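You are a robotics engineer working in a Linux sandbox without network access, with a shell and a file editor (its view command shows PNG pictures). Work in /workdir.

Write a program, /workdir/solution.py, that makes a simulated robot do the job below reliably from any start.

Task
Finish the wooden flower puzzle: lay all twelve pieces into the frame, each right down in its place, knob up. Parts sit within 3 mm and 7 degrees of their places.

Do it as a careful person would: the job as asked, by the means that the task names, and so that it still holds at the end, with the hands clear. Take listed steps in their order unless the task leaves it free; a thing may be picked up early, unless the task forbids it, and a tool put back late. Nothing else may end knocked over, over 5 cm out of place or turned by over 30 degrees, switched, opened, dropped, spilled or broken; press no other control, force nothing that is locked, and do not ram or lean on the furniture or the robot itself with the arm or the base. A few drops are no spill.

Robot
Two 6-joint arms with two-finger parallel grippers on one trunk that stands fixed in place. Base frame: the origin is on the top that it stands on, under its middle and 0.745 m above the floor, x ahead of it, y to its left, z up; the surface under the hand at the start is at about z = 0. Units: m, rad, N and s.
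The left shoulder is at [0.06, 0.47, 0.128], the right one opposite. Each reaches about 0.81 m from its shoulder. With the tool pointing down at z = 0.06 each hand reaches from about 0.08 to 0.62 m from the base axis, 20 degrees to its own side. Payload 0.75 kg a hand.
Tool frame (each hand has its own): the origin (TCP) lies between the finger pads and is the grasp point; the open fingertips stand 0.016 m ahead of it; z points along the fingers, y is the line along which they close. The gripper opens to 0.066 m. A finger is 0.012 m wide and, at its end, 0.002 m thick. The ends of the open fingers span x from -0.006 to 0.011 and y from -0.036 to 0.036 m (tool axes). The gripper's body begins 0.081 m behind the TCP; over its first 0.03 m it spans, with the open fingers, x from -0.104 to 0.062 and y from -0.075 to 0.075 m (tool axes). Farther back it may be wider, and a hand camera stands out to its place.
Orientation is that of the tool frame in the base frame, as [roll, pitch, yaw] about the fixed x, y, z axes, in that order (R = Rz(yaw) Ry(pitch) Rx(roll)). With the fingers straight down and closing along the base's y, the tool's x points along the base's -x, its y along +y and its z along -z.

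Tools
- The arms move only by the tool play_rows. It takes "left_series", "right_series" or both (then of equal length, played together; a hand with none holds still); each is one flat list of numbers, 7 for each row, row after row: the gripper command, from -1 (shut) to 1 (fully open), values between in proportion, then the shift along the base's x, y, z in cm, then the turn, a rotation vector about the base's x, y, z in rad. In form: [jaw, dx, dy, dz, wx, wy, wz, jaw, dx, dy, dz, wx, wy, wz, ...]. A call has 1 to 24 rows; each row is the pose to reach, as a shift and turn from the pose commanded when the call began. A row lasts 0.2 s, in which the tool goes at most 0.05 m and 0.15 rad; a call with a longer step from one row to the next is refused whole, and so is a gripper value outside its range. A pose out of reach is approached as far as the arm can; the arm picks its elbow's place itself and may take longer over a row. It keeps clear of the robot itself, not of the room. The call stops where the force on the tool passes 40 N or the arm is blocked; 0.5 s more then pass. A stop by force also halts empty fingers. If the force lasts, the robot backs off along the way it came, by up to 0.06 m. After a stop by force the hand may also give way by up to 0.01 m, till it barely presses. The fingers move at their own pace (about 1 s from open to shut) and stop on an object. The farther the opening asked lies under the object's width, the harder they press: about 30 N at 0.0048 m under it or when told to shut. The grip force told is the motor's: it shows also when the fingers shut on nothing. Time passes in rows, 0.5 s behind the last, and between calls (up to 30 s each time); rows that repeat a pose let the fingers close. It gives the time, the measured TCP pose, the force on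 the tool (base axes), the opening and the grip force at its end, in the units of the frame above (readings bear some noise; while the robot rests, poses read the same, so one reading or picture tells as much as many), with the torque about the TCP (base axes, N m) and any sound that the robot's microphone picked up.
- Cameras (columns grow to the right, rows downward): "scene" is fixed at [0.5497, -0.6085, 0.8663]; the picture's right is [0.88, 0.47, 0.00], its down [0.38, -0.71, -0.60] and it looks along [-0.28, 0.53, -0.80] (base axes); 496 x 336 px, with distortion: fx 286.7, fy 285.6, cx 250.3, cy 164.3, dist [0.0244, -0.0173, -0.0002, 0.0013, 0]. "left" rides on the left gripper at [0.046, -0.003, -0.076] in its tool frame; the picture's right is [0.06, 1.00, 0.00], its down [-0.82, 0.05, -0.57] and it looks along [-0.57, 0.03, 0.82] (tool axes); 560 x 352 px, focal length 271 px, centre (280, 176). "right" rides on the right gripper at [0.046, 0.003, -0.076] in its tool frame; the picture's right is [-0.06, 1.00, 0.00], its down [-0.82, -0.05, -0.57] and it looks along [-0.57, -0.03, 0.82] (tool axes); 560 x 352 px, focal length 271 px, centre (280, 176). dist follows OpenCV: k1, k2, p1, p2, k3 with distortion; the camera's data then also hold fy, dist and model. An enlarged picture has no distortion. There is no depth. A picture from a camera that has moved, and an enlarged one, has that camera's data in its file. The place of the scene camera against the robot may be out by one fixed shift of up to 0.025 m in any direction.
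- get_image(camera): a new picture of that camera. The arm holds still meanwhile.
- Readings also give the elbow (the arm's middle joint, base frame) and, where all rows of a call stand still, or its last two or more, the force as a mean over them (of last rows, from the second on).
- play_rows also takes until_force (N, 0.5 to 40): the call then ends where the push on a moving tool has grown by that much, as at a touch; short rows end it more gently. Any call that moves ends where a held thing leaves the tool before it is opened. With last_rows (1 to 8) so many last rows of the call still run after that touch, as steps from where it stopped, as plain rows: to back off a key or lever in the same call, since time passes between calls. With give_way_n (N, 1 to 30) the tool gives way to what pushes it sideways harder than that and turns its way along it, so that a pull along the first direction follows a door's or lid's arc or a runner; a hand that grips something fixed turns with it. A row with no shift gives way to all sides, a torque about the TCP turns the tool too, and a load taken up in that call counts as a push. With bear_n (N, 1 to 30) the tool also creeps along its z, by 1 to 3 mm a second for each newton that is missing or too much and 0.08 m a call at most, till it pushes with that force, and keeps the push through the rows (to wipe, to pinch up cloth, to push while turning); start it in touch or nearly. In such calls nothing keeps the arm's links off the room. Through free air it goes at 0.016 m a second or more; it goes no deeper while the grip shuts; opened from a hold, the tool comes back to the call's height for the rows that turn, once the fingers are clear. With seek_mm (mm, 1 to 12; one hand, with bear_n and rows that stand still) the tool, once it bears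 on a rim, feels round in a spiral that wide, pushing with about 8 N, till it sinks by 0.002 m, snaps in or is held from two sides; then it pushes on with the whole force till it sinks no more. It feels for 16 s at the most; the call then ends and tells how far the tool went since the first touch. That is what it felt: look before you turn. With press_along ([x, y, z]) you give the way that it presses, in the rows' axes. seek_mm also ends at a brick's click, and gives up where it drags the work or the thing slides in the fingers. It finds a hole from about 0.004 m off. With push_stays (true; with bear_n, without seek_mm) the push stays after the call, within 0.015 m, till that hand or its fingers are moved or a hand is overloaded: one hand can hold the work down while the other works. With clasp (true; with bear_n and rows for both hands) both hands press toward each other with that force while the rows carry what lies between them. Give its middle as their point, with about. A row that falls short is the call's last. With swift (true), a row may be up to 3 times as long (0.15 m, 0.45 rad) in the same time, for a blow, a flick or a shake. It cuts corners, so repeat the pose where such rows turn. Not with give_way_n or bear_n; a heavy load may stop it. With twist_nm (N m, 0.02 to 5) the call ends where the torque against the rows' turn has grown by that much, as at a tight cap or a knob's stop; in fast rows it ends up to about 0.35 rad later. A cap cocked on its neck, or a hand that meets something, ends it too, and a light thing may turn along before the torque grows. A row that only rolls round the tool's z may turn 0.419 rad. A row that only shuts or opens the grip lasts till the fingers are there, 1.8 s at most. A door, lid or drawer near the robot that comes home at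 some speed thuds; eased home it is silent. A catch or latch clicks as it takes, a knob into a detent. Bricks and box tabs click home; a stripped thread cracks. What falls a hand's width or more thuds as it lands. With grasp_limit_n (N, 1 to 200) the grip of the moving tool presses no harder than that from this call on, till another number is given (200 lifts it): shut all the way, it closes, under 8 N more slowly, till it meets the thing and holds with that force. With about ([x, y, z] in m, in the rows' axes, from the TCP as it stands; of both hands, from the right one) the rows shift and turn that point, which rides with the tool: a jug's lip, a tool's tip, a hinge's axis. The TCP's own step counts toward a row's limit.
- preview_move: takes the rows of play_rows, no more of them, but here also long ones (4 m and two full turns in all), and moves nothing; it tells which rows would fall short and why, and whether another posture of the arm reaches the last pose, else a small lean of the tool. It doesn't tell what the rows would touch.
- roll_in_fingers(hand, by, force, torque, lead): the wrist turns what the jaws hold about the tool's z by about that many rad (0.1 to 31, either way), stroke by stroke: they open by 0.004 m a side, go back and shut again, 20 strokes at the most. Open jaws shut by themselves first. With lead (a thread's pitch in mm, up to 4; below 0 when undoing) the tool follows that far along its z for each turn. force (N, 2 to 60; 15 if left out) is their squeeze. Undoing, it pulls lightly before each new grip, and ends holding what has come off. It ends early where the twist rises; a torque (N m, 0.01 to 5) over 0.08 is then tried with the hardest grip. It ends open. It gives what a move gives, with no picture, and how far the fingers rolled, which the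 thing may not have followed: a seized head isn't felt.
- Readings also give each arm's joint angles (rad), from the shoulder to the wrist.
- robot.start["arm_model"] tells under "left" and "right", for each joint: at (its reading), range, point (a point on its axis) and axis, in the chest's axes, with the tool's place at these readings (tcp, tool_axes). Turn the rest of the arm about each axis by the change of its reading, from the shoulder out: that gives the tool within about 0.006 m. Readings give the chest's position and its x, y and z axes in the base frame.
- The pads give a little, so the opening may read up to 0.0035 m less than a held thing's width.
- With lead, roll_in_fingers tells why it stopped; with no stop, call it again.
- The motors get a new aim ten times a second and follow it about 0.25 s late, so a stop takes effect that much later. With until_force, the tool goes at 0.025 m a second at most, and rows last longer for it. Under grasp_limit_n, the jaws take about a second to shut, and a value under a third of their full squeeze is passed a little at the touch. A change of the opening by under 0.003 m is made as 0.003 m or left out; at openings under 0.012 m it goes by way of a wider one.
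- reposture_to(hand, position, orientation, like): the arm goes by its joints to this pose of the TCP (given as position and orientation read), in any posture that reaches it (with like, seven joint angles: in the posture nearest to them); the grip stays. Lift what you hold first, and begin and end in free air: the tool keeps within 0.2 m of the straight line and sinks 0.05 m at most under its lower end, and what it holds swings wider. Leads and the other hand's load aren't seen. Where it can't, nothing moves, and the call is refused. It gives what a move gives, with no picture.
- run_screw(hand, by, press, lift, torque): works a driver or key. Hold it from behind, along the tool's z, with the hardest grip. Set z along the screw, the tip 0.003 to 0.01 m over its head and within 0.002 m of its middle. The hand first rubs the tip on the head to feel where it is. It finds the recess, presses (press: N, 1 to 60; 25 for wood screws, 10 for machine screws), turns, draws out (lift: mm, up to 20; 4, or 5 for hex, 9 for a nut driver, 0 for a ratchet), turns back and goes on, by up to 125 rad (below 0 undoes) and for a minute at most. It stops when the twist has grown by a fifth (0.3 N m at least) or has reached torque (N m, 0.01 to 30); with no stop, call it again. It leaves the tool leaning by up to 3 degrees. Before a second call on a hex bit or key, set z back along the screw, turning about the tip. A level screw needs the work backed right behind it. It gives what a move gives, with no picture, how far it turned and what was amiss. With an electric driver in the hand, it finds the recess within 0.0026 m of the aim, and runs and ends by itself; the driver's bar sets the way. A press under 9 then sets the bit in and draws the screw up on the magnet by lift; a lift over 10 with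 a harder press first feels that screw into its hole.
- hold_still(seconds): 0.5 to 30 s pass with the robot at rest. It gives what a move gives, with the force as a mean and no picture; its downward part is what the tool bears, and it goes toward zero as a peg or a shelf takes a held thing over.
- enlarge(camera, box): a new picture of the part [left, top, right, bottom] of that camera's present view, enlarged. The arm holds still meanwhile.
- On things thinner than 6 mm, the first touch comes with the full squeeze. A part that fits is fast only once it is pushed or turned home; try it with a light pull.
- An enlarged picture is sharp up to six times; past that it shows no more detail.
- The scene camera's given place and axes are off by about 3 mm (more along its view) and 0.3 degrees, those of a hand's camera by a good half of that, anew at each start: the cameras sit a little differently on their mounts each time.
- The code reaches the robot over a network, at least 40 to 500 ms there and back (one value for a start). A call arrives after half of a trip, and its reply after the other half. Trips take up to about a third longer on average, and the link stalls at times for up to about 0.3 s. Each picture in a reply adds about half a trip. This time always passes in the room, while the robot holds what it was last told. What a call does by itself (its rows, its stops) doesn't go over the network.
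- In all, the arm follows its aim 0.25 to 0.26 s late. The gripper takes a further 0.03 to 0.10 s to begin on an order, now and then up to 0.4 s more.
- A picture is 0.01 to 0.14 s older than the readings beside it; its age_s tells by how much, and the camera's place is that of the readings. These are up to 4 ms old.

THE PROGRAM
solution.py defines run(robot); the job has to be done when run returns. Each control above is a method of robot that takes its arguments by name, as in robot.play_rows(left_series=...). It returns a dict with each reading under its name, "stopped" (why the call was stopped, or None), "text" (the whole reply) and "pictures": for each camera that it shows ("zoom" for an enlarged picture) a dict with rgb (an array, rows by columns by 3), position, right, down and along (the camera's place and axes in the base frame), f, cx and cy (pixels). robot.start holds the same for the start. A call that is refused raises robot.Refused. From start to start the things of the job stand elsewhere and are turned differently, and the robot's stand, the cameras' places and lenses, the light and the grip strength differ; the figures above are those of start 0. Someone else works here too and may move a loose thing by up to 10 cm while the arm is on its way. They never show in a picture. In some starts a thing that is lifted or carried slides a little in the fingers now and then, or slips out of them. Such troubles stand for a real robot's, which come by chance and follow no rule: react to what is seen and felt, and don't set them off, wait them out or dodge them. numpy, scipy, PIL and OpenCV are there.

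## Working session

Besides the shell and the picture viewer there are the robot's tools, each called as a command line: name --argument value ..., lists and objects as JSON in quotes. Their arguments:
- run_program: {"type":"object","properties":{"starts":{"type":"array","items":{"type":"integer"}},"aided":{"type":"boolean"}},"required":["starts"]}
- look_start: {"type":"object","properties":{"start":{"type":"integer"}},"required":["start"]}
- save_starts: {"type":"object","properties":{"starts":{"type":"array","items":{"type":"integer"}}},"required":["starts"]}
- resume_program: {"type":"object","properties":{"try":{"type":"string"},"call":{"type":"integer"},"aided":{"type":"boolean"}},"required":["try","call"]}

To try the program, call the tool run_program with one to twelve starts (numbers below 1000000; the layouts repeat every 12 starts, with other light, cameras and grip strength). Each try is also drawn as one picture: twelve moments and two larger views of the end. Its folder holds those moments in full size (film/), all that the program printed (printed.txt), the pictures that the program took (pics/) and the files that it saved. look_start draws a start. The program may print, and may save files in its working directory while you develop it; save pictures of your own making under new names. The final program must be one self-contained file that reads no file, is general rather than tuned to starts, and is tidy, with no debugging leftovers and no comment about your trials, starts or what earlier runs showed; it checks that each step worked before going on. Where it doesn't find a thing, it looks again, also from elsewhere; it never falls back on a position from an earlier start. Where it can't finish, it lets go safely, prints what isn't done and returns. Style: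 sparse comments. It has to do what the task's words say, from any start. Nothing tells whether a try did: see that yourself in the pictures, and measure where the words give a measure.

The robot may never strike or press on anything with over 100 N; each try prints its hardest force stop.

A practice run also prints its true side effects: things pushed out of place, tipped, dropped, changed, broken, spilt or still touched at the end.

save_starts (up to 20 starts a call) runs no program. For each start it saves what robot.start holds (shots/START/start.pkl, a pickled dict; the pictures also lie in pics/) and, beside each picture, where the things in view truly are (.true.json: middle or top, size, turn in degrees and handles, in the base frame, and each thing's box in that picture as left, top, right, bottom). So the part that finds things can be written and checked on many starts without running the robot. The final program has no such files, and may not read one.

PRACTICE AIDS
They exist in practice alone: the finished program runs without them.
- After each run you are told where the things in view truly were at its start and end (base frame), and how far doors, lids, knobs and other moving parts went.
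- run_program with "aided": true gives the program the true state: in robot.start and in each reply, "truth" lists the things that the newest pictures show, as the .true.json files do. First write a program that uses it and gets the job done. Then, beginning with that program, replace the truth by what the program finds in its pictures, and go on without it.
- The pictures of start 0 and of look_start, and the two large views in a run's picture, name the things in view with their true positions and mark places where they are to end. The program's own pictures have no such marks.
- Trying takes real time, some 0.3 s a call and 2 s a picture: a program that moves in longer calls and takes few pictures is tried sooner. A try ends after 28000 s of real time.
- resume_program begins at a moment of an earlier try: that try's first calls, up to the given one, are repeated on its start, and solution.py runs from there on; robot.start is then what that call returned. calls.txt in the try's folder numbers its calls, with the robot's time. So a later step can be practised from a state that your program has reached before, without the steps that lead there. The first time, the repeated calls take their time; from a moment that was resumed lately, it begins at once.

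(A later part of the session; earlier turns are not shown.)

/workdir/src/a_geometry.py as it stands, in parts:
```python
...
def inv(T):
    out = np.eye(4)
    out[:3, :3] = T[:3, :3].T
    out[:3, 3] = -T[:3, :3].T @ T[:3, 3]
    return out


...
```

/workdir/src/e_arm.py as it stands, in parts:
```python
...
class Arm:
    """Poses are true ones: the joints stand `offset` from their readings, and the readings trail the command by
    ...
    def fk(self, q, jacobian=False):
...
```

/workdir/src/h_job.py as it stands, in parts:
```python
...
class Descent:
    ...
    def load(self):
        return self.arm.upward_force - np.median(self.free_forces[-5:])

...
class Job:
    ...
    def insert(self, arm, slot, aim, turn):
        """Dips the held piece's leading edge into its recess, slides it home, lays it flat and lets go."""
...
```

```bash
cd /workdir && cat > dev/gr1.py <<'E'
import pickle,glob,numpy as np
np.set_printoptions(precision=4,suppress=True,linewidth=160)
for f in sorted(glob.glob('runs/031_*/grav.pkl')):
    R=pickle.load(open(f,'rb'))
    for side in ('left','right'):
        S=[r for r in R if r['side']==side]
        print(f,side,len(S),'zerr',np.percentile([r['err'][2] for r in S],[0,10,50,90,100]))
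        for j in range(6):
            y=np.array([r['cmd'][j]-r['q'][j] for r in S])
            h=np.array([np.sign(r['goal'][j]-r['prev'][j])*(abs(r['goal'][j]-r['prev'][j])>1e-3) for r in S])
            Jz=np.array([r['J'][2,j] for r in S])/1000
            A=np.c_[np.ones(len(S)),Jz,h]
            c,*_=np.linalg.lstsq(A,y,rcond=None)
            print('   j',j,c,'sd y %.4f res %.4f'%(y.std(),(y-A@c).std()),'Jz range',Jz.min().round(2),Jz.max().round(2))
E
python dev/gr1.py
```

```text
runs/031_start200/grav.pkl left 45 zerr [-7.6212 -6.2987 -2.1817  4.059   7.0317]
   j 0 [0.0004 0.     0.0062] sd y 0.0138 res 0.0123 Jz range -0.0 -0.0
   j 1 [ 0.013   0.0591 -0.0017] sd y 0.0145 res 0.0123 Jz range -0.53 -0.13
   j 2 [0.0246 0.0263 0.0014] sd y 0.0167 res 0.0166 Jz range -0.35 -0.24
   j 3 [-0.002   0.0573  0.0046] sd y 0.0174 res 0.0166 Jz range -0.04 0.05
   j 4 [-0.0276 -0.0501 -0.0011] sd y 0.0197 res 0.0196 Jz range -0.06 0.06
   j 5 [  0.0006 503.5029  -0.0037] sd y 0.0157 res 0.0147 Jz range -0.0 0.0
runs/031_start200/grav.pkl right 45 zerr [-10.9704  -5.8853  -1.0515   4.5562   6.9994]
   j 0 [-0.0002  0.      0.0046] sd y 0.0213 res 0.0208 Jz range 0.0 0.0
   j 1 [0.0131 0.0741 0.0035] sd y 0.0174 res 0.0152 Jz range -0.58 -0.09
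   j 2 [ 0.0109 -0.057   0.002 ] sd y 0.0238 res 0.0236 Jz range -0.35 -0.23
   j 3 [-0.0019  0.012   0.0005] sd y 0.0206 res 0.0205 Jz range -0.06 0.06
   j 4 [-0.04   -0.0009 -0.0003] sd y 0.0207 res 0.0207 Jz range -0.05 0.07
   j 5 [   0.0055 1340.7396    0.0014] sd y 0.0222 res 0.0212 Jz range -0.0 0.0
runs/031_start203/grav.pkl left 45 zerr [-9.405  -6.1116 -1.4435  3.5119  8.7046]
   j 0 [0.0003 0.     0.0053] sd y 0.0134 res 0.0123 Jz range -0.0 -0.0
   j 1 [ 0.0166  0.0638 -0.0014] sd y 0.0141 res 0.0117 Jz range -0.54 -0.13
   j 2 [0.0232 0.0211 0.0016] sd y 0.0154 res 0.0153 Jz range -0.35 -0.24
   j 3 [-0.0025  0.0557  0.0041] sd y 0.0169 res 0.0161 Jz range -0.04 0.05
   j 4 [-0.0302 -0.0301 -0.0003] sd y 0.0190 res 0.0190 Jz range -0.06 0.06
   j 5 [   0.0007 -206.0163   -0.002 ] sd y 0.0142 res 0.0138 Jz range -0.0 0.0
runs/031_start203/grav.pkl right 45 zerr [-12.2704  -6.3364  -0.5407   4.8968   7.0994]
   j 0 [0.0001 0.     0.0039] sd y 0.0190 res 0.0186 Jz range 0.0 0.0
   j 1 [0.0095 0.0645 0.0022] sd y 0.0149 res 0.0128 Jz range -0.58 -0.09
   j 2 [-0.0017 -0.0773  0.001 ] sd y 0.0210 res 0.0209 Jz range -0.35 -0.23
   j 3 [-0.0033  0.0229  0.0004] sd y 0.0187 res 0.0187 Jz range -0.06 0.06
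   j 4 [-0.0316  0.0555 -0.0008] sd y 0.0190 res 0.0189 Jz range -0.05 0.07
   j 5 [  0.0026 410.6307   0.0018] sd y 0.0200 res 0.0193 Jz range -0.0 0.0
runs/031_start209/grav.pkl left 45 zerr [-7.8511 -5.3479 -0.8008  2.2979  6.3422]
   j 0 [0.0018 0.     0.0054] sd y 0.0135 res 0.0124 Jz range -0.0 -0.0
   j 1 [ 0.0183  0.0667 -0.002 ] sd y 0.0146 res 0.0117 Jz range -0.53 -0.13
   j 2 [ 0.0218  0.0242 -0.001 ] sd y 0.0158 res 0.0157 Jz range -0.35 -0.24
   j 3 [-0.0035  0.0429  0.0051] sd y 0.0169 res 0.0160 Jz range -0.04 0.05
   j 4 [-0.0282 -0.0293 -0.001 ] sd y 0.0188 res 0.0188 Jz range -0.06 0.06
   j 5 [   0.0019 -242.0896   -0.0022] sd y 0.0158 res 0.0154 Jz range -0.0 0.0
runs/031_start209/grav.pkl right 45 zerr [-18.0704  -7.5519  -1.1845   3.8473   7.1994]
   j 0 [-0.0007  0.      0.0043] sd y 0.0203 res 0.0199 Jz range 0.0 0.0
   j 1 [0.0108 0.0678 0.0024] sd y 0.0168 res 0.0148 Jz range -0.58 -0.09
   j 2 [-0.0085 -0.1066 -0.0005] sd y 0.0253 res 0.0251 Jz range -0.35 -0.23
   j 3 [-0.0023  0.0127  0.0013] sd y 0.0191 res 0.0190 Jz range -0.06 0.06
   j 4 [-0.0344  0.037  -0.0008] sd y 0.0214 res 0.0214 Jz range -0.05 0.07
   j 5 [   0.0012 -175.4952    0.0023] sd y 0.0205 res 0.0201 Jz range -0.0 0.0
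```

```bash
cd /workdir && cat > dev/gr2.py <<'E'
import sys;sys.path.insert(0,'/workdir/dev')
from lib import *
np.set_printoptions(precision=4,suppress=True,linewidth=160)
class Rb: pass
st=pickle.load(open(sorted(glob.glob('/workdir/shots/*/start.pkl'))[0],'rb'))
rb=Rb();rb.start=st
for f in sorted(glob.glob('runs/031_*/grav.pkl')):
    R=pickle.load(open(f,'rb'))
    for side in ('left','right'):
        arm=Arm(rb,side)
        S=[r for r in R if r['side']==side]
        A=[];Y=[]
        for r in S:
            T,J=arm.fk(r['cmd'],True);Ji=np.linalg.inv(J)
            h=np.sign(r['goal']-r['prev'])*(abs(r['goal']-r['prev'])>1e-3)
            Jq=arm.fk(r['q'],True)[1]
            A.append(np.c_[Ji[:,:3],Ji[:,3:]@T[:3,:3],np.diag(h),np.diag(Jq[2]/1000)[:,1:5],np.eye(6)[:,[1,2]]]);Y.append(r['cmd']-r['q'])
        A=np.array(A);Y=np.array(Y)
        for name,cols in (('cart',range(12)),('cart+grav',range(16)),('all',range(18))):
            B=A[...,list(cols)]
            c=np.linalg.lstsq(B.reshape(-1,B.shape[-1]),Y.ravel(),rcond=None)[0]
            res=Y-B@c
            ez=[arm.fk(r['q'],True)[1][:3]@e for r,e in zip(S,res)]
            print(f[5:17],side,name,'res',res.std(0),'xyz',np.std(ez,0),'\n     ',c)
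E
python dev/gr2.py
```

```text
031_start200 left cart res [0.0035 0.0064 0.0055 0.0023 0.004  0.0042] xyz [1.3238 1.0723 2.6898] 
      [-0.7722  0.6521 -6.3108 -0.0179  0.0139  0.0009  0.0026 -0.0021  0.0068  0.0014 -0.0024  0.0042]
031_start200 left cart+grav res [0.0032 0.0052 0.0053 0.0019 0.0036 0.0038] xyz [1.0506 1.0039 1.6991] 
      [ 0.245   0.162  -8.2759 -0.018   0.0145  0.0008  0.0034  0.0019  0.005   0.0004 -0.0013  0.0043  0.0365  0.0237  0.0637  0.0213]
031_start200 left all res [0.0032 0.0052 0.0052 0.0019 0.0036 0.0038] xyz [1.0489 1.007  1.6856] 
      [ 0.1728  0.1921 -8.2653 -0.018   0.0145  0.0008  0.0033  0.0021  0.005   0.0004 -0.0013  0.0043  0.0403  0.0037  0.0639  0.0234  0.0016 -0.0062]
031_start200 right cart res [0.004  0.0067 0.007  0.0027 0.0052 0.0054] xyz [1.6459 1.3391 2.8834] 
      [-0.7489 -1.0835 -7.9564  0.0192  0.0165  0.0008  0.0019 -0.0023  0.0067  0.0009 -0.0054  0.0049]
031_start200 right cart+grav res [0.0036 0.005  0.0063 0.0023 0.0038 0.005 ] xyz [1.1655 0.9359 1.4397] 
      [ -0.3921  -0.7821 -10.4132   0.0192   0.0164   0.0004   0.0023   0.0016   0.006   -0.0002  -0.0008   0.0054   0.029    0.0396   0.0502   0.0127]
031_start200 right all res [0.0037 0.0049 0.0063 0.0023 0.0038 0.005 ] xyz [1.1661 0.9332 1.5003] 
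      [ -0.4964  -0.7871 -10.3535   0.0192   0.0163   0.0003   0.0023   0.0023   0.0061  -0.0002  -0.0009   0.0054   0.039    0.0478   0.0507   0.0132   0.0041
   0.0024]
031_start203 left cart res [0.0028 0.0059 0.0046 0.0025 0.004  0.0035] xyz [0.9658 0.9981 2.7118] 
      [-0.3678  0.5388 -7.047  -0.0176  0.0129 -0.0007  0.0021 -0.0021  0.0067  0.001  -0.0016  0.005 ]
031_start203 left cart+grav res [0.0028 0.0044 0.0044 0.002  0.0034 0.0034] xyz [0.8071 0.7192 1.4433] 
      [ 0.4534  0.1225 -9.0774 -0.0177  0.0136 -0.0007  0.0028  0.0015  0.0051  0.     -0.0003  0.0051  0.0339  0.0284  0.0625  0.0221]
031_start203 left all res [0.0028 0.0043 0.0044 0.002  0.0034 0.0034] xyz [0.7993 0.7186 1.4061] 
      [ 0.3187  0.1653 -9.043  -0.0177  0.0135 -0.0007  0.0027  0.0022  0.0051  0.     -0.0003  0.0051  0.044   0.0054  0.0628  0.0256  0.0042 -0.0073]
031_start203 right cart res [0.0034 0.0066 0.0067 0.0027 0.0051 0.005 ] xyz [1.2404 1.1433 3.0268] 
      [-0.6845 -0.9512 -5.8988  0.0172  0.0152  0.0001  0.0016 -0.0031  0.0051  0.0011 -0.0052  0.0046]
031_start203 right cart+grav res [0.0029 0.0052 0.0063 0.0024 0.0033 0.0044] xyz [0.8913 0.9067 1.6734] 
      [-0.1421 -0.5866 -8.0846  0.0172  0.0152 -0.0001  0.0021  0.0008  0.0042 -0.0001 -0.0012  0.0053  0.0307  0.0321  0.0601  0.0651]
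031_start203 right all res [0.0029 0.0051 0.0062 0.0024 0.0033 0.0045] xyz [0.9234 0.8862 1.6   ] 
      [-0.2222 -0.5789 -8.0573  0.0172  0.0152 -0.0002  0.0021  0.0013  0.0041 -0.0001 -0.0013  0.0052  0.0362  0.001   0.0602  0.0654  0.0022 -0.0095]
031_start209 left cart res [0.0028 0.0061 0.0038 0.0022 0.0033 0.0034] xyz [1.1393 1.0665 2.4041] 
      [-0.3693  0.3694 -6.5962 -0.017   0.0145 -0.0012  0.0022 -0.0025  0.0041  0.0013 -0.0025  0.0053]
031_start209 left cart+grav res [0.0026 0.0045 0.0034 0.0019 0.0026 0.0029] xyz [0.794  0.8862 1.3366] 
      [ 0.1562  0.0537 -8.7044 -0.0171  0.0151 -0.0011  0.0027  0.0008  0.0027  0.0005 -0.0009  0.0055  0.0301  0.035   0.0524  0.0254]
031_start209 left all res [0.0027 0.0042 0.0033 0.0019 0.0025 0.0029] xyz [0.7856 0.8801 1.3109] 
      [-0.074   0.1112 -8.6293 -0.0171  0.015  -0.0009  0.0025  0.0021  0.0028  0.0005 -0.001   0.0055  0.05    0.0113  0.0527  0.0313  0.008  -0.0077]
031_start209 right cart res [0.0033 0.0066 0.0092 0.0029 0.0064 0.0041] xyz [1.2674 1.1244 2.9402] 
      [-1.0276 -1.0509 -6.3884  0.0183  0.0164 -0.0011  0.0015 -0.0029  0.0043  0.0018 -0.0056  0.0049]
031_start209 right cart+grav res [0.0032 0.0051 0.0087 0.0026 0.005  0.0038] xyz [1.0163 0.8305 1.7505] 
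      [-0.9075 -0.8405 -8.7835  0.0183  0.0162 -0.0017  0.0018  0.0005  0.0039  0.0009 -0.0011  0.0052  0.0238  0.0432  0.042   0.046 ]
031_start209 right all res [0.0032 0.0049 0.0085 0.0026 0.005  0.0038] xyz [1.0691 0.7941 1.62  ] 
      [-1.0911 -0.8249 -8.7152  0.0183  0.0162 -0.002   0.0017  0.0014  0.0038  0.0009 -0.0012  0.0051  0.0368 -0.0206  0.0423  0.0468  0.0053 -0.0196]
```

```bash
cd /workdir && cat src/a_geometry.py src/b_puzzle.py src/f_scene.py; cat dev/hooks.py
```

```text
"""Lays the twelve pieces of the wooden flower puzzle into their frame. Lengths are in mm."""
import copy
from contextlib import contextmanager
from functools import cache
from itertools import product

import cv2
import numpy as np
from numpy.lib.stride_tricks import sliding_window_view
from scipy.optimize import least_squares, linear_sum_assignment, minimize
from scipy.spatial.transform import Rotation


class Setback(Exception):
    """A step did not work out."""


@contextmanager
def reported():
    try:
        yield
    except Setback as setback:
        note('SETBACK', setback)
        print(f'Setback: {setback}')


# ---------------------------------------------------------------- poses and polygons


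def pose(shift=(0, 0, 0), turn=(0, 0, 0)):
    T = np.eye(4)
    T[:3, :3] = cv2.Rodrigues(np.array(turn, float))[0]
    T[:3, 3] = shift
    return T


def flat(x, y, yaw, z=0.0):
    return pose((x, y, z), (0, 0, yaw))


def inv(T):
    out = np.eye(4)
    out[:3, :3] = T[:3, :3].T
    out[:3, 3] = -T[:3, :3].T @ T[:3, 3]
    return out


def apply(T, points):
    return np.asarray(points, float) @ T[:3, :3].T + T[:3, 3]


def rotvec(T):
    return Rotation.from_matrix(T[:3, :3]).as_rotvec()


def twist(T):
    return np.r_[T[:3, 3], rotvec(T)]


def difference(A, B):
    """Shift and turn from B to A, in the outer axes."""
    return np.r_[A[:3, 3] - B[:3, 3], rotvec(A @ inv(B))]


def yaw_of(T):
    return np.arctan2(T[1, 0] - T[0, 1], T[0, 0] + T[1, 1])


def tilt_of(T):
    return np.arccos(np.clip(T[2, 2], -1, 1))


def levelled(T, z):
    return flat(T[0, 3], T[1, 3], yaw_of(T), z)


def raised(T, height):
    return pose((0, 0, height)) @ T


def distance(A, B):
    return np.hypot(*(A[:2, 3] - B[:2, 3]))


def wrap(angle, period=2 * np.pi):
    return (angle + period / 2) % period - period / 2


def unit(v):
    return v / np.maximum(np.linalg.norm(v, axis=-1, keepdims=True), 1e-9)


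def lift(points, z=0.0):
    return np.c_[points, np.full(len(points), z)]


def put(T, polygon):
    return apply(T, lift(polygon))[:, :2]


def polar(radius, degrees):
    return np.c_[radius * np.cos(np.radians(degrees)), radius * np.sin(np.radians(degrees))]


def outward(tangent):
    return tangent[..., ::-1] * [1, -1]


def shrunk(polygon, by):
    after = outward(unit(np.roll(polygon, -1, 0) - polygon))
    before = np.roll(after, 1, 0)
    return polygon - by * (before + after) / (1 + (before * after).sum(1, keepdims=True))


def depth_in(polygon, points):
    contour = polygon.astype('f4')
    return np.array([cv2.pointPolygonTest(contour, (float(p[0]), float(p[1])), True) for p in points])


def walk(polygon, step, closed=True, margin=0.8):
    """Points along the sides of a polygon, and their outward normals."""
    points, normals = [], []
    for a, b in zip(polygon, np.roll(polygon, -1, 0) if closed else polygon[1:]):
        length = np.linalg.norm(b - a) - 2 * margin
        if length > 0.3:
            count = max(1, round(length / step))
            for s in margin + (np.arange(count) + 0.5) * length / count:
                points.append(a + unit(b - a) * s)
                normals.append(outward(unit(b - a)))
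    return np.array(points), np.array(normals)


# ---------------------------------------------------------------- the puzzle
# Frame axes: origin in the middle of the top face, x toward the flower.
# Piece axes: origin on the top face under the knob, x toward the tip.

FRAME_HEIGHT, RECESS_DEPTH, SEAT_HEIGHT, BOARD_HEIGHT = 18.0, 5.4, 2.0, 8.0
THICKNESS, CLEARANCE, LINE_INSET, LINE_WIDTH = 7.0, 0.5, 0.72, 0.65
KNOB_HEIGHT, KNOB_NECK, KNOB_RADIUS, KNOB_ROUNDING = 19.7, 8.5, 6.0, 1.6
SOLE = pose((0, 0, -THICKNESS))
PAD, GRIP_HEIGHT = np.array([2.5, 0, 8.0]), 13.0  # where the finger pads take the knob, in tool and in piece axes
FRAME_OUTLINE = np.array([(-140, -105), (140, -105), (140, 105), (-140, 105)], float)
STEMS = [((-3.7, 0), (20, 10.7)), ((-46, -0.3), (-48.8, -17.7)), ((-88.5, -36.7), (-85.5, -45)),
         ((-78.2, -59.7), (-69.8, -68.3)), ((-18.5, -14), (9.5, -31.5))]
CLOUDS = [(-123.5, 90.5, 14, 4.9), (-106.3, 86.3, 17, 5.8), (106.7, 94.8, 11.3, 3.9), (120.7, 90.6, 12.8, 4.4),
          (102.7, -69.5, 29.7, 6.5)]


def colour(*rgb):
    return np.log(np.array(rgb, float) + 20)


CREAM, PEACH, PINK, CLOUD = colour(235, 226, 212), colour(228, 180, 140), colour(232, 122, 148), colour(238, 234, 224)
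FLOOR, WALL, INK, TABLE = colour(215, 185, 130), colour(135, 100, 60), colour(90, 70, 60), colour(150, 152, 147)
LINE, KNOB, AROUND = colour(70, 60, 45), colour(175, 125, 85), colour(160, 140, 110)
PAINT = {'yellow': colour(215, 185, 55), 'orange': colour(225, 135, 70), 'green': colour(90, 160, 80),
         'brown': colour(150, 92, 58)}


def wave(x):
    return -16.8 + 2.9 * np.sin(x * np.pi / 20)


def print_colour(points):
    k = np.clip(points[:, 1:2] / 105, 0, 1)
    return np.where(points[:, 1:2] < wave(points[:, :1]), PINK, CREAM * (1 - k) + PEACH * k)


class Kind:
    """A shape of piece: the dark line printed round its face, other prints, and its places in the frame.
    It goes into its recess sloping down by `dip`, toe first, and then slides home by `stride`."""

    def __init__(self, name, paint, line, places, dip, stride, marks=(), dots=(), symmetry=1):
        self.name, self.paint, self.line, self.places = name, paint, line, places
        self.marks, self.dots, self.symmetry = np.array(marks, float), dots, symmetry
        self.outline = shrunk(line, -LINE_INSET)
        self.radius = np.linalg.norm(self.outline, axis=1).max()
        self.lead, self.toe = unit(np.array(stride)), (*self.outline[np.argmax(self.outline @ dip)], -THICKNESS)
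        self.entry = SOLE @ pose((-stride[0], -stride[1], 0), (-dip[1], dip[0], 0)) @ inv(SOLE)

    def recess(self, place):
        return put(place, shrunk(self.outline, -CLEARANCE))


def seat(x, y, degrees):
    return flat(x, y, np.radians(degrees), SEAT_HEIGHT)


def mirrored(x, y):
    return np.array([(a, -b) for a, b in zip(x, y)] + [(a, b) for a, b in zip(x[::-1], y[::-1]) if b], float)


def leaf(name, place, x, y):
    length = x[-1] - x[0] + 0.95
    veins = [((x[0] + 1, 0), (0.52 * length, 0))]
    veins += [((at * length, 0), ((at + 0.148) * length, side * 0.56 * max(y))) for at in (-0.3, -0.1, 0.1) for side in (-1, 1)]
    return Kind(name, 'green', mirrored(x, y), [place], (4.2 / x[-1], 0), (3.0, 0), marks=veins)


FLOWER = seat(72.08, 36.04, 22.0)
PETAL = Kind('petal', 'yellow', mirrored([-17.9, 0.4, 9.6, 16.31, 22.01], [9.93, 20.53, 17.63, 10.6, 0]),
             [FLOWER @ flat(0, 0, k * np.pi / 3) @ pose((37.2, 0, 0)) for k in range(6)], (0.16, 0), (1.8, 0),
             marks=[((8.9, 4.9), (13.95, 5.9)), ((10.0, 0), (16.9, 0)), ((8.9, -4.9), (13.95, -5.9))])
MIDDLE = Kind('middle', 'orange', polar(19.92, np.arange(30, 390, 60)), [FLOWER], (0.17, 0), (2.0, 0),
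              dots=polar(12.35, np.arange(0, 360, 30)), symmetry=6)
STALK = Kind('stalk', 'brown', np.array([
    (39.12, 1.25), (11.76, 4.98), (-15.92, 6.13), (-43.2, 4.18), (-69.59, -1.23), (-69.61, -16.35), (-43.5, -9.72),
    (-15.68, -6.38), (11.58, -6.28), (39.7, -8.81), (65.17, -13.12), (65.18, -4.51)]),
    [seat(-60.78, -33.84, 38.95)], (-0.045, -0.12), (-1.6, -1.2))
LEAVES = [leaf('large leaf', seat(-29.03, -73.04, -8.0), [-35.99, -30.92, -21.61, -7.8, 8.4, 27.94, 50.27],
               [3.57, 10.57, 16.24, 18.99, 17.48, 11.1, 0.46]),
          leaf('long leaf', seat(-98.9, -4.14, 108.0), [-32.79, -28.3, -19.68, -7.13, 7.86, 25.51, 45.76],
               [2.62, 7.64, 12.06, 14.05, 12.85, 8.16, 0.15]),
          leaf('broad leaf', seat(-41.92, 26.02, 80.0), [-25.1, -21.56, -15.18, -5.45, 5.9, 19.65, 35.11],
               [3.52, 9.78, 14.94, 17.48, 16.08, 10.07, 0.42]),
          leaf('small leaf', seat(29.97, -40.0, -20.0), [-20.87, -18.05, -12.59, -4.63, 4.82, 16.23, 29.4],
               [2.35, 6.6, 10.22, 11.97, 11.01, 6.91, 0.05])]
KINDS = LEAVES + [STALK, PETAL, MIDDLE]
LOBE = shrunk(PETAL.outline, -CLEARANCE / 2)[1:7]
RECESSES = [k.recess(k.places[0]) for k in LEAVES + [STALK]]
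RECESSES.append(shrunk(np.vstack([put(T, LOBE) for T in PETAL.places]), -CLEARANCE / 2))


# ---------------------------------------------------------------- what lies where


class Piece:
    """A loose piece; trust says how well it was seen."""

    def __init__(self, kind, T, trust):
        self.kind, self.T, self.trust = kind, T, trust


class Slot:
    """A place in the frame. `filled` is the pose, in frame axes, of the piece seated in it."""

    def __init__(self, kind, place):
        self.kind, self.place, self.filled, self.checked, self.tries = kind, place, None, False, 0

    def misfit(self, T):
        """How far a piece at T, in frame axes, is from lying right down in this place. Under 1 it does."""
        off = inv(self.place) @ T
        turned, heights = wrap(yaw_of(off), 2 * np.pi / self.kind.symmetry), apply(off, lift(self.kind.outline))[:, 2]
        return max(np.hypot(*off[:2, 3]) / 2.4, abs(turned) / 0.09, np.abs(heights).max() / 2.2)


def knob_points(margin=0.0):
    ring = polar(KNOB_RADIUS + margin, np.arange(0, 360, 45))
    return np.r_[lift(ring), lift(ring, KNOB_HEIGHT)]


def body_points(kind, margin=0.0):
    outline = shrunk(kind.outline, -margin)
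    return np.r_[lift(outline), lift(outline, -THICKNESS)]


def border(kind, T, step=2.0):
    """Points along the outline of a piece at T."""
    return put(T, np.r_[kind.outline, walk(kind.outline, step)[0]])


def trust_in(kind, found):
    """A fit's score, less for a piece that shows only in part."""
    whole = len(piece_edges(kind)(np.array([0, 0, 300.0])).first)
    return found.score * min(1.0, 0.15 + found.count / whole)


def identify(view, paint, point, sunk, reach=0.0):
    """The kind of that paint that fits best near a point, and its fit."""
    fits = [(kind, search_piece(view, kind, point, sunk, max(reach, 0.6 * kind.radius), 2)) for kind in KINDS if kind.paint == paint]
    return max(fits, key=lambda item: trust_in(*item))


def box_round(view, points):
    """A box for enlarge that takes in these points, at most sixfold."""
    pixels = np.clip(view.pixels(apply(inv(view.camera), points)), 0, (560, 352))
    low, high = pixels.min(0), pixels.max(0)
    half = np.array([280, 176]) * np.clip(((high - low) / (560, 352)).max(), 1 / 6, 1)
    middle = np.clip((low + high) / 2, half, (560, 352) - half)
    return [int(v) for v in np.r_[middle - half, middle + half].round()]


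def box_round_piece(view, kind, T):
    return box_round(view, apply(T, np.r_[body_points(kind, 5), knob_points()]))


class Scene:
    def __init__(self):
        self.frame, self.loose, self.dismissed = None, [], []
        self.slots = [Slot(kind, place) for kind in KINDS for place in kind.places]

    def filled(self):
        return [slot for slot in self.slots if slot.filled is not None]

    def unchecked(self):
        return [slot for slot in self.filled() if not slot.checked]

    def empty(self, kind=None):
        return [slot for slot in self.slots if slot.filled is None and kind in (None, slot.kind)]

    def neighbours(self, slot):
        flower = (PETAL, MIDDLE)
        return [other for other in self.filled()
                if other is not slot and slot.kind in flower and other.kind in flower and distance(other.place, slot.place) < 40]

    def doubt_neighbours(self, T):
        for slot in self.filled():
            slot.checked &= distance(self.frame @ slot.filled, T) > 45

    def over_frame(self, T):
        return depth_in(FRAME_OUTLINE, apply(inv(self.frame), [T[:3, 3]]))[0] > 0

    def leads(self, kind):
        """The best sightings of a kind, as many as there are places left for it."""
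        return sorted((p for p in self.loose if p.kind is kind), key=lambda p: -p.trust)[:len(self.empty(kind))]

    def credible(self, but=None):
        return [piece for kind in KINDS for piece in self.leads(kind) if piece.trust > 0.45 and piece is not but]

    def on_frame(self):
        return [piece for piece in self.credible() if self.over_frame(piece.T)]

    def move_frame(self, T):
        for piece in self.on_frame():
            piece.T = T @ inv(self.frame) @ piece.T
        self.frame = T

    def edges(self):
        """The frame's edges that still show, and the lines on the checked pieces in it."""
        keep = np.ones(len(FRAME_EDGES.first), bool)
        for slot in self.filled():
            keep &= depth_in(put(slot.filled, slot.kind.outline), FRAME_EDGES.first) < -2.5
        return Edges.join([FRAME_EDGES.only(keep)] + [face_edges(s.kind, True).moved(s.filled) for s in self.slots if s.checked])

    def masked(self, view, frame, pieces=(), but=None):
        """The view without the knobs in the frame, and without some loose pieces."""
        free, to_camera = view.free.copy(), inv(view.camera)
        for slot in self.filled():
            if slot is not but:
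                view.hide(free, apply(to_camera @ frame @ slot.filled, knob_points(1)), 0)
        for piece in pieces:
            for points in (body_points(piece.kind, 1), knob_points(1)):
                view.hide(free, apply(to_camera @ piece.T, points), 0)
        return view.but(free=free)

    def track(self, views, held=None):
        """Updates the frame's pose, as these views from one spot have it. False if it isn't near where it was."""
        view, edges, guesses = views[0], self.edges(), [self.frame]
        pieces = self.on_frame() + [held] * (held is not None)
        if len(views) == 1:
            farther = refit_frame(self.masked(view, self.frame, pieces), edges, self.frame, 44).T
            guesses += [] if farther is None else [levelled(farther, FRAME_HEIGHT)]
        stages, spread = narrowing(3 * view.f / (view.camera[2, 3] - FRAME_HEIGHT)), (3, 3, 2, 0.006, 0.006, 0.01)
        found = best_of(fit([self.masked(v, T, pieces) for v in views], edges, T, stages, spread, levelled(T, FRAME_HEIGHT))
                        for T in guesses)
        note('track', len(views), round(found.score, 2), found.count, difference(found.T, self.frame) * K)
        if found.count < 40 or found.score < 0.3 + 4 / found.count:
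            return False
        self.move_frame(found.T)
        return True

    def is_seated(self, T):
        """Whether a sighting is that of a piece in a filled slot."""
        return any(distance(self.frame @ s.filled, T) < 10 for s in self.filled())

    def record(self, kind, T, trust):
        """Adds a sighting of a loose piece, in place of weaker ones at that spot."""
        if self.is_seated(T):
            return
        trust *= 0.7 ** sum(distance(other, T) < 30 for other in self.dismissed)
        rivals = [p for p in self.loose if distance(p.T, T) < (40 if p.kind is kind is STALK else 22)]
        if trust > 0.3 and all(p.trust < trust for p in rivals):
            self.loose = [p for p in self.loose if p not in rivals] + [Piece(kind, T, trust)]

    def spot_pieces(self, view):
        for paint, point in paint_spots(view):
            near = -50 < point[0] < 700 and abs(point[1]) < 750 and np.linalg.norm(point - view.camera[:3, 3]) < 520
            if not near or all(slot.kind.paint != paint for slot in self.empty()):
                continue
            sunk = self.over_frame(pose(point))
            if sunk:
                point = view.on_plane(view.pixels(apply(inv(view.camera), point)), FRAME_HEIGHT + 4)[0]
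            if all(distance(pose(point), self.frame @ s.filled) > 0.5 * s.kind.radius for s in self.filled()):
                kind, found = identify(view, paint, point, sunk)
                if found.T is not None:
                    self.record(kind, found.T, trust_in(kind, found))

    def aim(self, slot):
        """The pose over a slot with the most room all round, and that room."""
        points = border(slot.kind, np.eye(4))
        recess = RECESSES[min(KINDS.index(slot.kind), len(RECESSES) - 1)]
        others = [put(other.filled, other.kind.outline) for other in self.neighbours(slot)]

        def shifted(x):
            return slot.place @ flat(x[0], x[1], x[2] / slot.kind.radius)

        def room(x):
            at = put(shifted(x), points)
            return min([depth_in(recess, at).min()] + [-depth_in(other, at).max() for other in others])

        best = minimize(lambda x: 0.15 * np.linalg.norm(x * (1, 1, 2)) - min(room(x), 1.1), np.zeros(3), method='Nelder-Mead',
                        options={'initial_simplex': np.r_[np.zeros((1, 3)), -0.5 * np.eye(3)], 'xatol': 0.03, 'fatol': 0.01})
        return shifted(best.x), room(best.x)

    def intruder(self, slot):
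        """The neighbour that reaches farthest into a slot."""
        return max(self.neighbours(slot), key=lambda s: depth_in(put(s.filled, s.kind.outline), border(slot.kind, slot.place)).max())

    def covering(self, piece, slot):
        """Another loose piece that lies over a slot."""
        outline = put(self.frame @ slot.place, slot.kind.outline)
        return next((p for p in self.credible(piece) if depth_in(outline, border(p.kind, p.T)).max() > 0.3), None)

    def seat(self, slot, T):
        slot.filled, slot.checked = levelled(T, slot.place[2, 3]), True
        outline = put(self.frame @ T, slot.kind.outline)
        self.loose = [p for p in self.loose if p.trust == 1 or depth_in(outline, [p.T[:2, 3]])[0] < 0]

    def unseat(self, slot):
        T, slot.filled, slot.checked = self.frame @ slot.filled, None, False
        self.loose.append(Piece(slot.kind, T, 1.0))

    def obstacles(self, but=None):
        """Knobs and the frame's rim, as points (x, y, z, radius)."""
        knobs = [p.T for p in self.credible(but)] + [self.frame @ s.filled for s in self.filled()]
        rim = apply(self.frame, lift(walk(FRAME_OUTLINE, 8)[0]))
        return np.array([(*apply(T, (0, 0, KNOB_HEIGHT)), KNOB_RADIUS) for T in knobs] + [(*p, 0) for p in rim])




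import pickle, traceback, sys, time, os
np.set_printoptions(precision=1,suppress=True,linewidth=220)
K=np.array([1,1,1,1e3,1e3,1e3])
LOG=[];NOTES=open('notes.txt','w');JOB=[];CLOCK=[0];TRUTH=[None];LOGF=open('log.pkl','wb');T0=time.time()
def note(*a): print(f'[{len(LOG)} {CLOCK[0]:.0f}s]',*a,file=NOTES,flush=True)
TR=[]
def trace(d,tag):
    if tag is None:
        note('descent',' '.join(TR),'| tilt',d.error[3:5]*1e3);TR.clear();return
    e=d.error;w=getattr(d,'way',d.out);TR.append(f'{tag}({e[:2]@w:.1f} {e[:2]@outward(w):.1f} z{e[2]:.1f} y{e[5]*1e3:.0f} t{-e[3:5]@outward(w)*1e3:.0f} F{d.load if d.free_forces else 0:.0f})')
class Spy:
    def __init__(s,robot): s.robot=robot;s.start=robot.start;s.Refused=robot.Refused;s.n=0
    def __getattr__(s,name):
        def call(**k):
            r=getattr(s.robot,name)(**k);s.n+=1
            if name in('get_image','enlarge'): TRUTH[0]=r.get('truth')
            return r
        return call
_look=Arm.look
def look(self,box=None):
    v=_look(self,box);j=JOB[0];f=sys._getframe(1)
    while f.f_code.co_name in('go_and_look','<listcomp>'): f=f.f_back
    LOG.append(0)
    pickle.dump(dict(tag=f.f_code.co_name,side=self.side,png=cv2.imencode('.png',v.rgb)[1].tobytes(),f=v.f,cx=v.centre[0]+.5,cy=v.centre[1]+.5,camera=v.camera,mount=self.mount,opening=self.opening,q=self.q.copy(),tool=self.tool,
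      frame=j.scene.frame,filled=[s.filled for s in j.scene.slots],held=j.held,load=j.load and j.load.kind.name,loose=[(p.kind.name,p.T,p.trust) for p in j.scene.loose],truth=TRUTH[0],call=self.robot.n,time=CLOCK[0]),LOGF);LOGF.flush()
    return v
Arm.look=look
_read=Arm.read
def read(self,reply):
    CLOCK[0]=reply['time'];_read(self,reply)
    if reply.get('stopped') or 'out of reach' in reply.get('text',''): note('STOP',reply['text'][:700].replace('\n',' '))
    for line in reply.get('text','').split('\n'):
        if 'thud' in line or 'sound' in line.lower(): note('SOUND',line[:200])
Arm.read=read
_enter=Job.enter
def enter(self,d,aim,turn):
    d.way=(self.scene.frame@aim)[:2,:2]@d.kind.lead;TR.clear()
    TR.append(f'way{np.degrees(np.arctan2(d.way@d.aside,d.way@d.out)):.0f} cam{np.degrees(np.arctan2(-d.arm.tool[:2,0]@d.aside,-d.arm.tool[:2,0]@d.out)):.0f}')
    _enter(self,d,aim,turn)
Job.enter=enter
_step=Job.step
def step(self):
    if CLOCK[0]>CAP: note('CAP');return False
    return _step(self)
Job.step=step
CAP=3200
def run(robot):
    JOB.append(Job(Spy(robot)))
    try: JOB[0].run()
    finally: note('END cpu',round(time.process_time()),'real',round(time.time()-T0),'calls',JOB[0].arms[0].robot.n)
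```

```bash
cd /workdir && cat dev/slips.py dev/sm.py; python dev/slips.py '030_*' | tail -40; grep -h "Setback" runs/029_*/printed.txt runs/030_*/printed.txt runs/028_*/printed.txt runs/027_*/printed.txt | sort | uniq -c | sort -rn
```

```text
import sys,re,glob
import numpy as np
for run in sorted(glob.glob('/workdir/runs/'+sys.argv[1])):
    sc=[]
    for l in open(run+'/notes.txt'):
        m=re.match(r'\[(\d+) (\d+)s\] held ([\d.]+) (\d+) (.*)',l)
        if m:
            sc.append(float(m[3]))
            if '[' not in m[5]: print(run[-12:],l.strip());continue
            v=np.array(m[5].strip('[] ').split(),float)
            if abs(v[2])>2.5 or np.hypot(*v[3:5])>70 or abs(v[5])>70 or np.hypot(*v[:2])>3 or float(m[3])<0.38: print(run[-12:],l.strip())
        if ' STOP ' in l or ' SOUND ' in l: print(run[-12:],l.strip()[:300])
import sys,re,glob
for pat in sys.argv[1:]:
  for run in sorted(glob.glob('/workdir/runs/'+pat)):
    print('##',run.split('/')[-1]);line='';last=None;rep=0
    out=[]
    for l in open(run+'/notes.txt'):
        m=re.match(r'\[(\d+) (\d+)s\] (\S+) ?(.*)',l)
        if not m: continue
        i,t,tag,rest=m.groups()
        if tag=='=====':
            out.append(line);p=rest.split('[');line=f"{i}/{t}s {p[0].replace('None ','').replace('False ','')}[{' '.join(p[1].split())}"
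        elif tag=='aim': line+=' room'+rest.split()[-1]
        elif tag=='descent':
            st=re.findall(r'(\w)\(([^)]*)\)',rest)
            if rest.startswith('way') and st: line+=f" <{rest.split()[0]} r{sum(s[0]=='r' for s in st)} {st[-1][1].split()[2]}>"
        elif tag=='check!':
            w=rest.split('[')[0].split();line+=f" c{w[-5]}:{w[-4]}/{w[-3]}"
        elif tag=='check':
            w=rest.split('[')[0].split()
            if w[-4]=='None' or float(w[-4])>1: line+=f" (c{w[-5]}:{w[-4]}/{w[-3]})"
        elif tag in('SETBACK','INTRUDER','STOP','SOUND','END'): line+=f' {tag}@{i} {rest[:50]}'
        elif tag=='survey': line+=' SURVEY'
    out.append(line)
    prev=None;n=0
    for o in out:
        key=(o.split()[1:3] if o else None, 'frame does not show' in o)
        if key==prev and key[1]: n+=1;continue
        if n: print('   ... x',n)
        n=0;prev=key;print(o[:330])
030_start105 [30 150s] held 0.58 90 [ 0.3 -0.1 -4.8 -8.2 -3.5 11.3]
030_start105 [32 156s] held 0.57 98 [ 0.  -0.1 -3.8 -3.4  0.4 10.9]
030_start105 [107 615s] held 0.65 34 [ 0.8  3.3  0.3  7.7  2.3 -0.5]
030_start105 [118 692s] held 0.65 33 [ -0.4   0.3  -4.4  -0.6  -2.4 -14.4]
030_start107 [30 168s] held 0.36 65 [  1.   -0.4  -0.2 -12.1  -5.3   0.4]
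030_start107 [32 176s] held 0.32 65 [-0.   0.   0.1  4.3  0.9  1.7]
030_start107 [84 493s] held 0.29 34 [   0.6    0.8   -1.6 -105.4   66.7   -6.4]
030_start107 [86 503s] held 0.4 26 [ -0.7  -2.1   1.   88.4 -67.3   9.6]
030_start107 [89 506s] held 0.28 26 [-0.1  0.   0.  -1.4  8.6 -7.7]
030_start201 [133 763s] held 0.68 33 [ -0.8  -1.8  -2.8 -18.8  43.1 -46.3]
030_start201 [223 1270s] held 0.71 36 [ 0.  -0.  -3.2 -1.7 -4.8 -0.4]
030_start201 [233 1331s] held 0.76 28 [-2.2  0.7 -4.6 11.6 11.2 -9.2]
030_start201 [331 1746s] held 0.63 39 [ 1.4 -1.3 -3.6  1.9 -3.2 -3.3]
030_start203 [32 198s] held 0.37 64 [-0.   0.  -0.1 -7.7  0.3  0.2]
030_start203 [63 439s] held 0.04 50 [   1.7   -0.8   -4.6 -125.4   57.1 -128.9]
030_start203 [145 1043s] held 0.02 41 [ 0.9  1.8 -1.8 -1.4  2.3 31.1]
030_start204 [98 623s] held 0.75 28 [ 3.  -1.5  0.4  0.1 -8.1  2.5]
030_start205 [65 481s] held 0.37 32 [-0.1  0.2  0.8  5.9 20.2 -4.2]
030_start205 [74 566s] held 0.67 46 [  0.6   0.1  -4.1 -22.9   0.9  -1.5]
030_start205 [219 1608s] held 0.55 39 [ -3.    1.1   2.6   9.9 -23.1  -6.1]
030_start207 [52 311s] held 0.41 46 [  0.9   0.    2.   39.6  85.  -34.1]
030_start209 [52 366s] held 0.82 59 [-1.   0.2 -0.4  0.4  7.6 83.3]
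030_start209 [196 1483s] held 0.46 52 [ -0.1  -0.7   2.7 -56.7  88.6   2.6]
     16 Setback: the small leaf is not where it was
      9 Setback: the petal is not where it was
      5 Setback: the petal is not under the hand
      4 Setback: the broad leaf is not where it was
      2 Setback: the stalk is not where it was
      2 Setback: the small leaf does not show in the fingers
      2 Setback: the long leaf is not where it was
      2 Setback: the long leaf is not under the hand
      1 Setback: the stalk is not under the hand
      1 Setback: the small leaf is not under the hand
      1 Setback: the petal does not show in the fingers
      1 Setback: the middle is not under the hand
      1 Setback: the broad leaf is not under the hand
```

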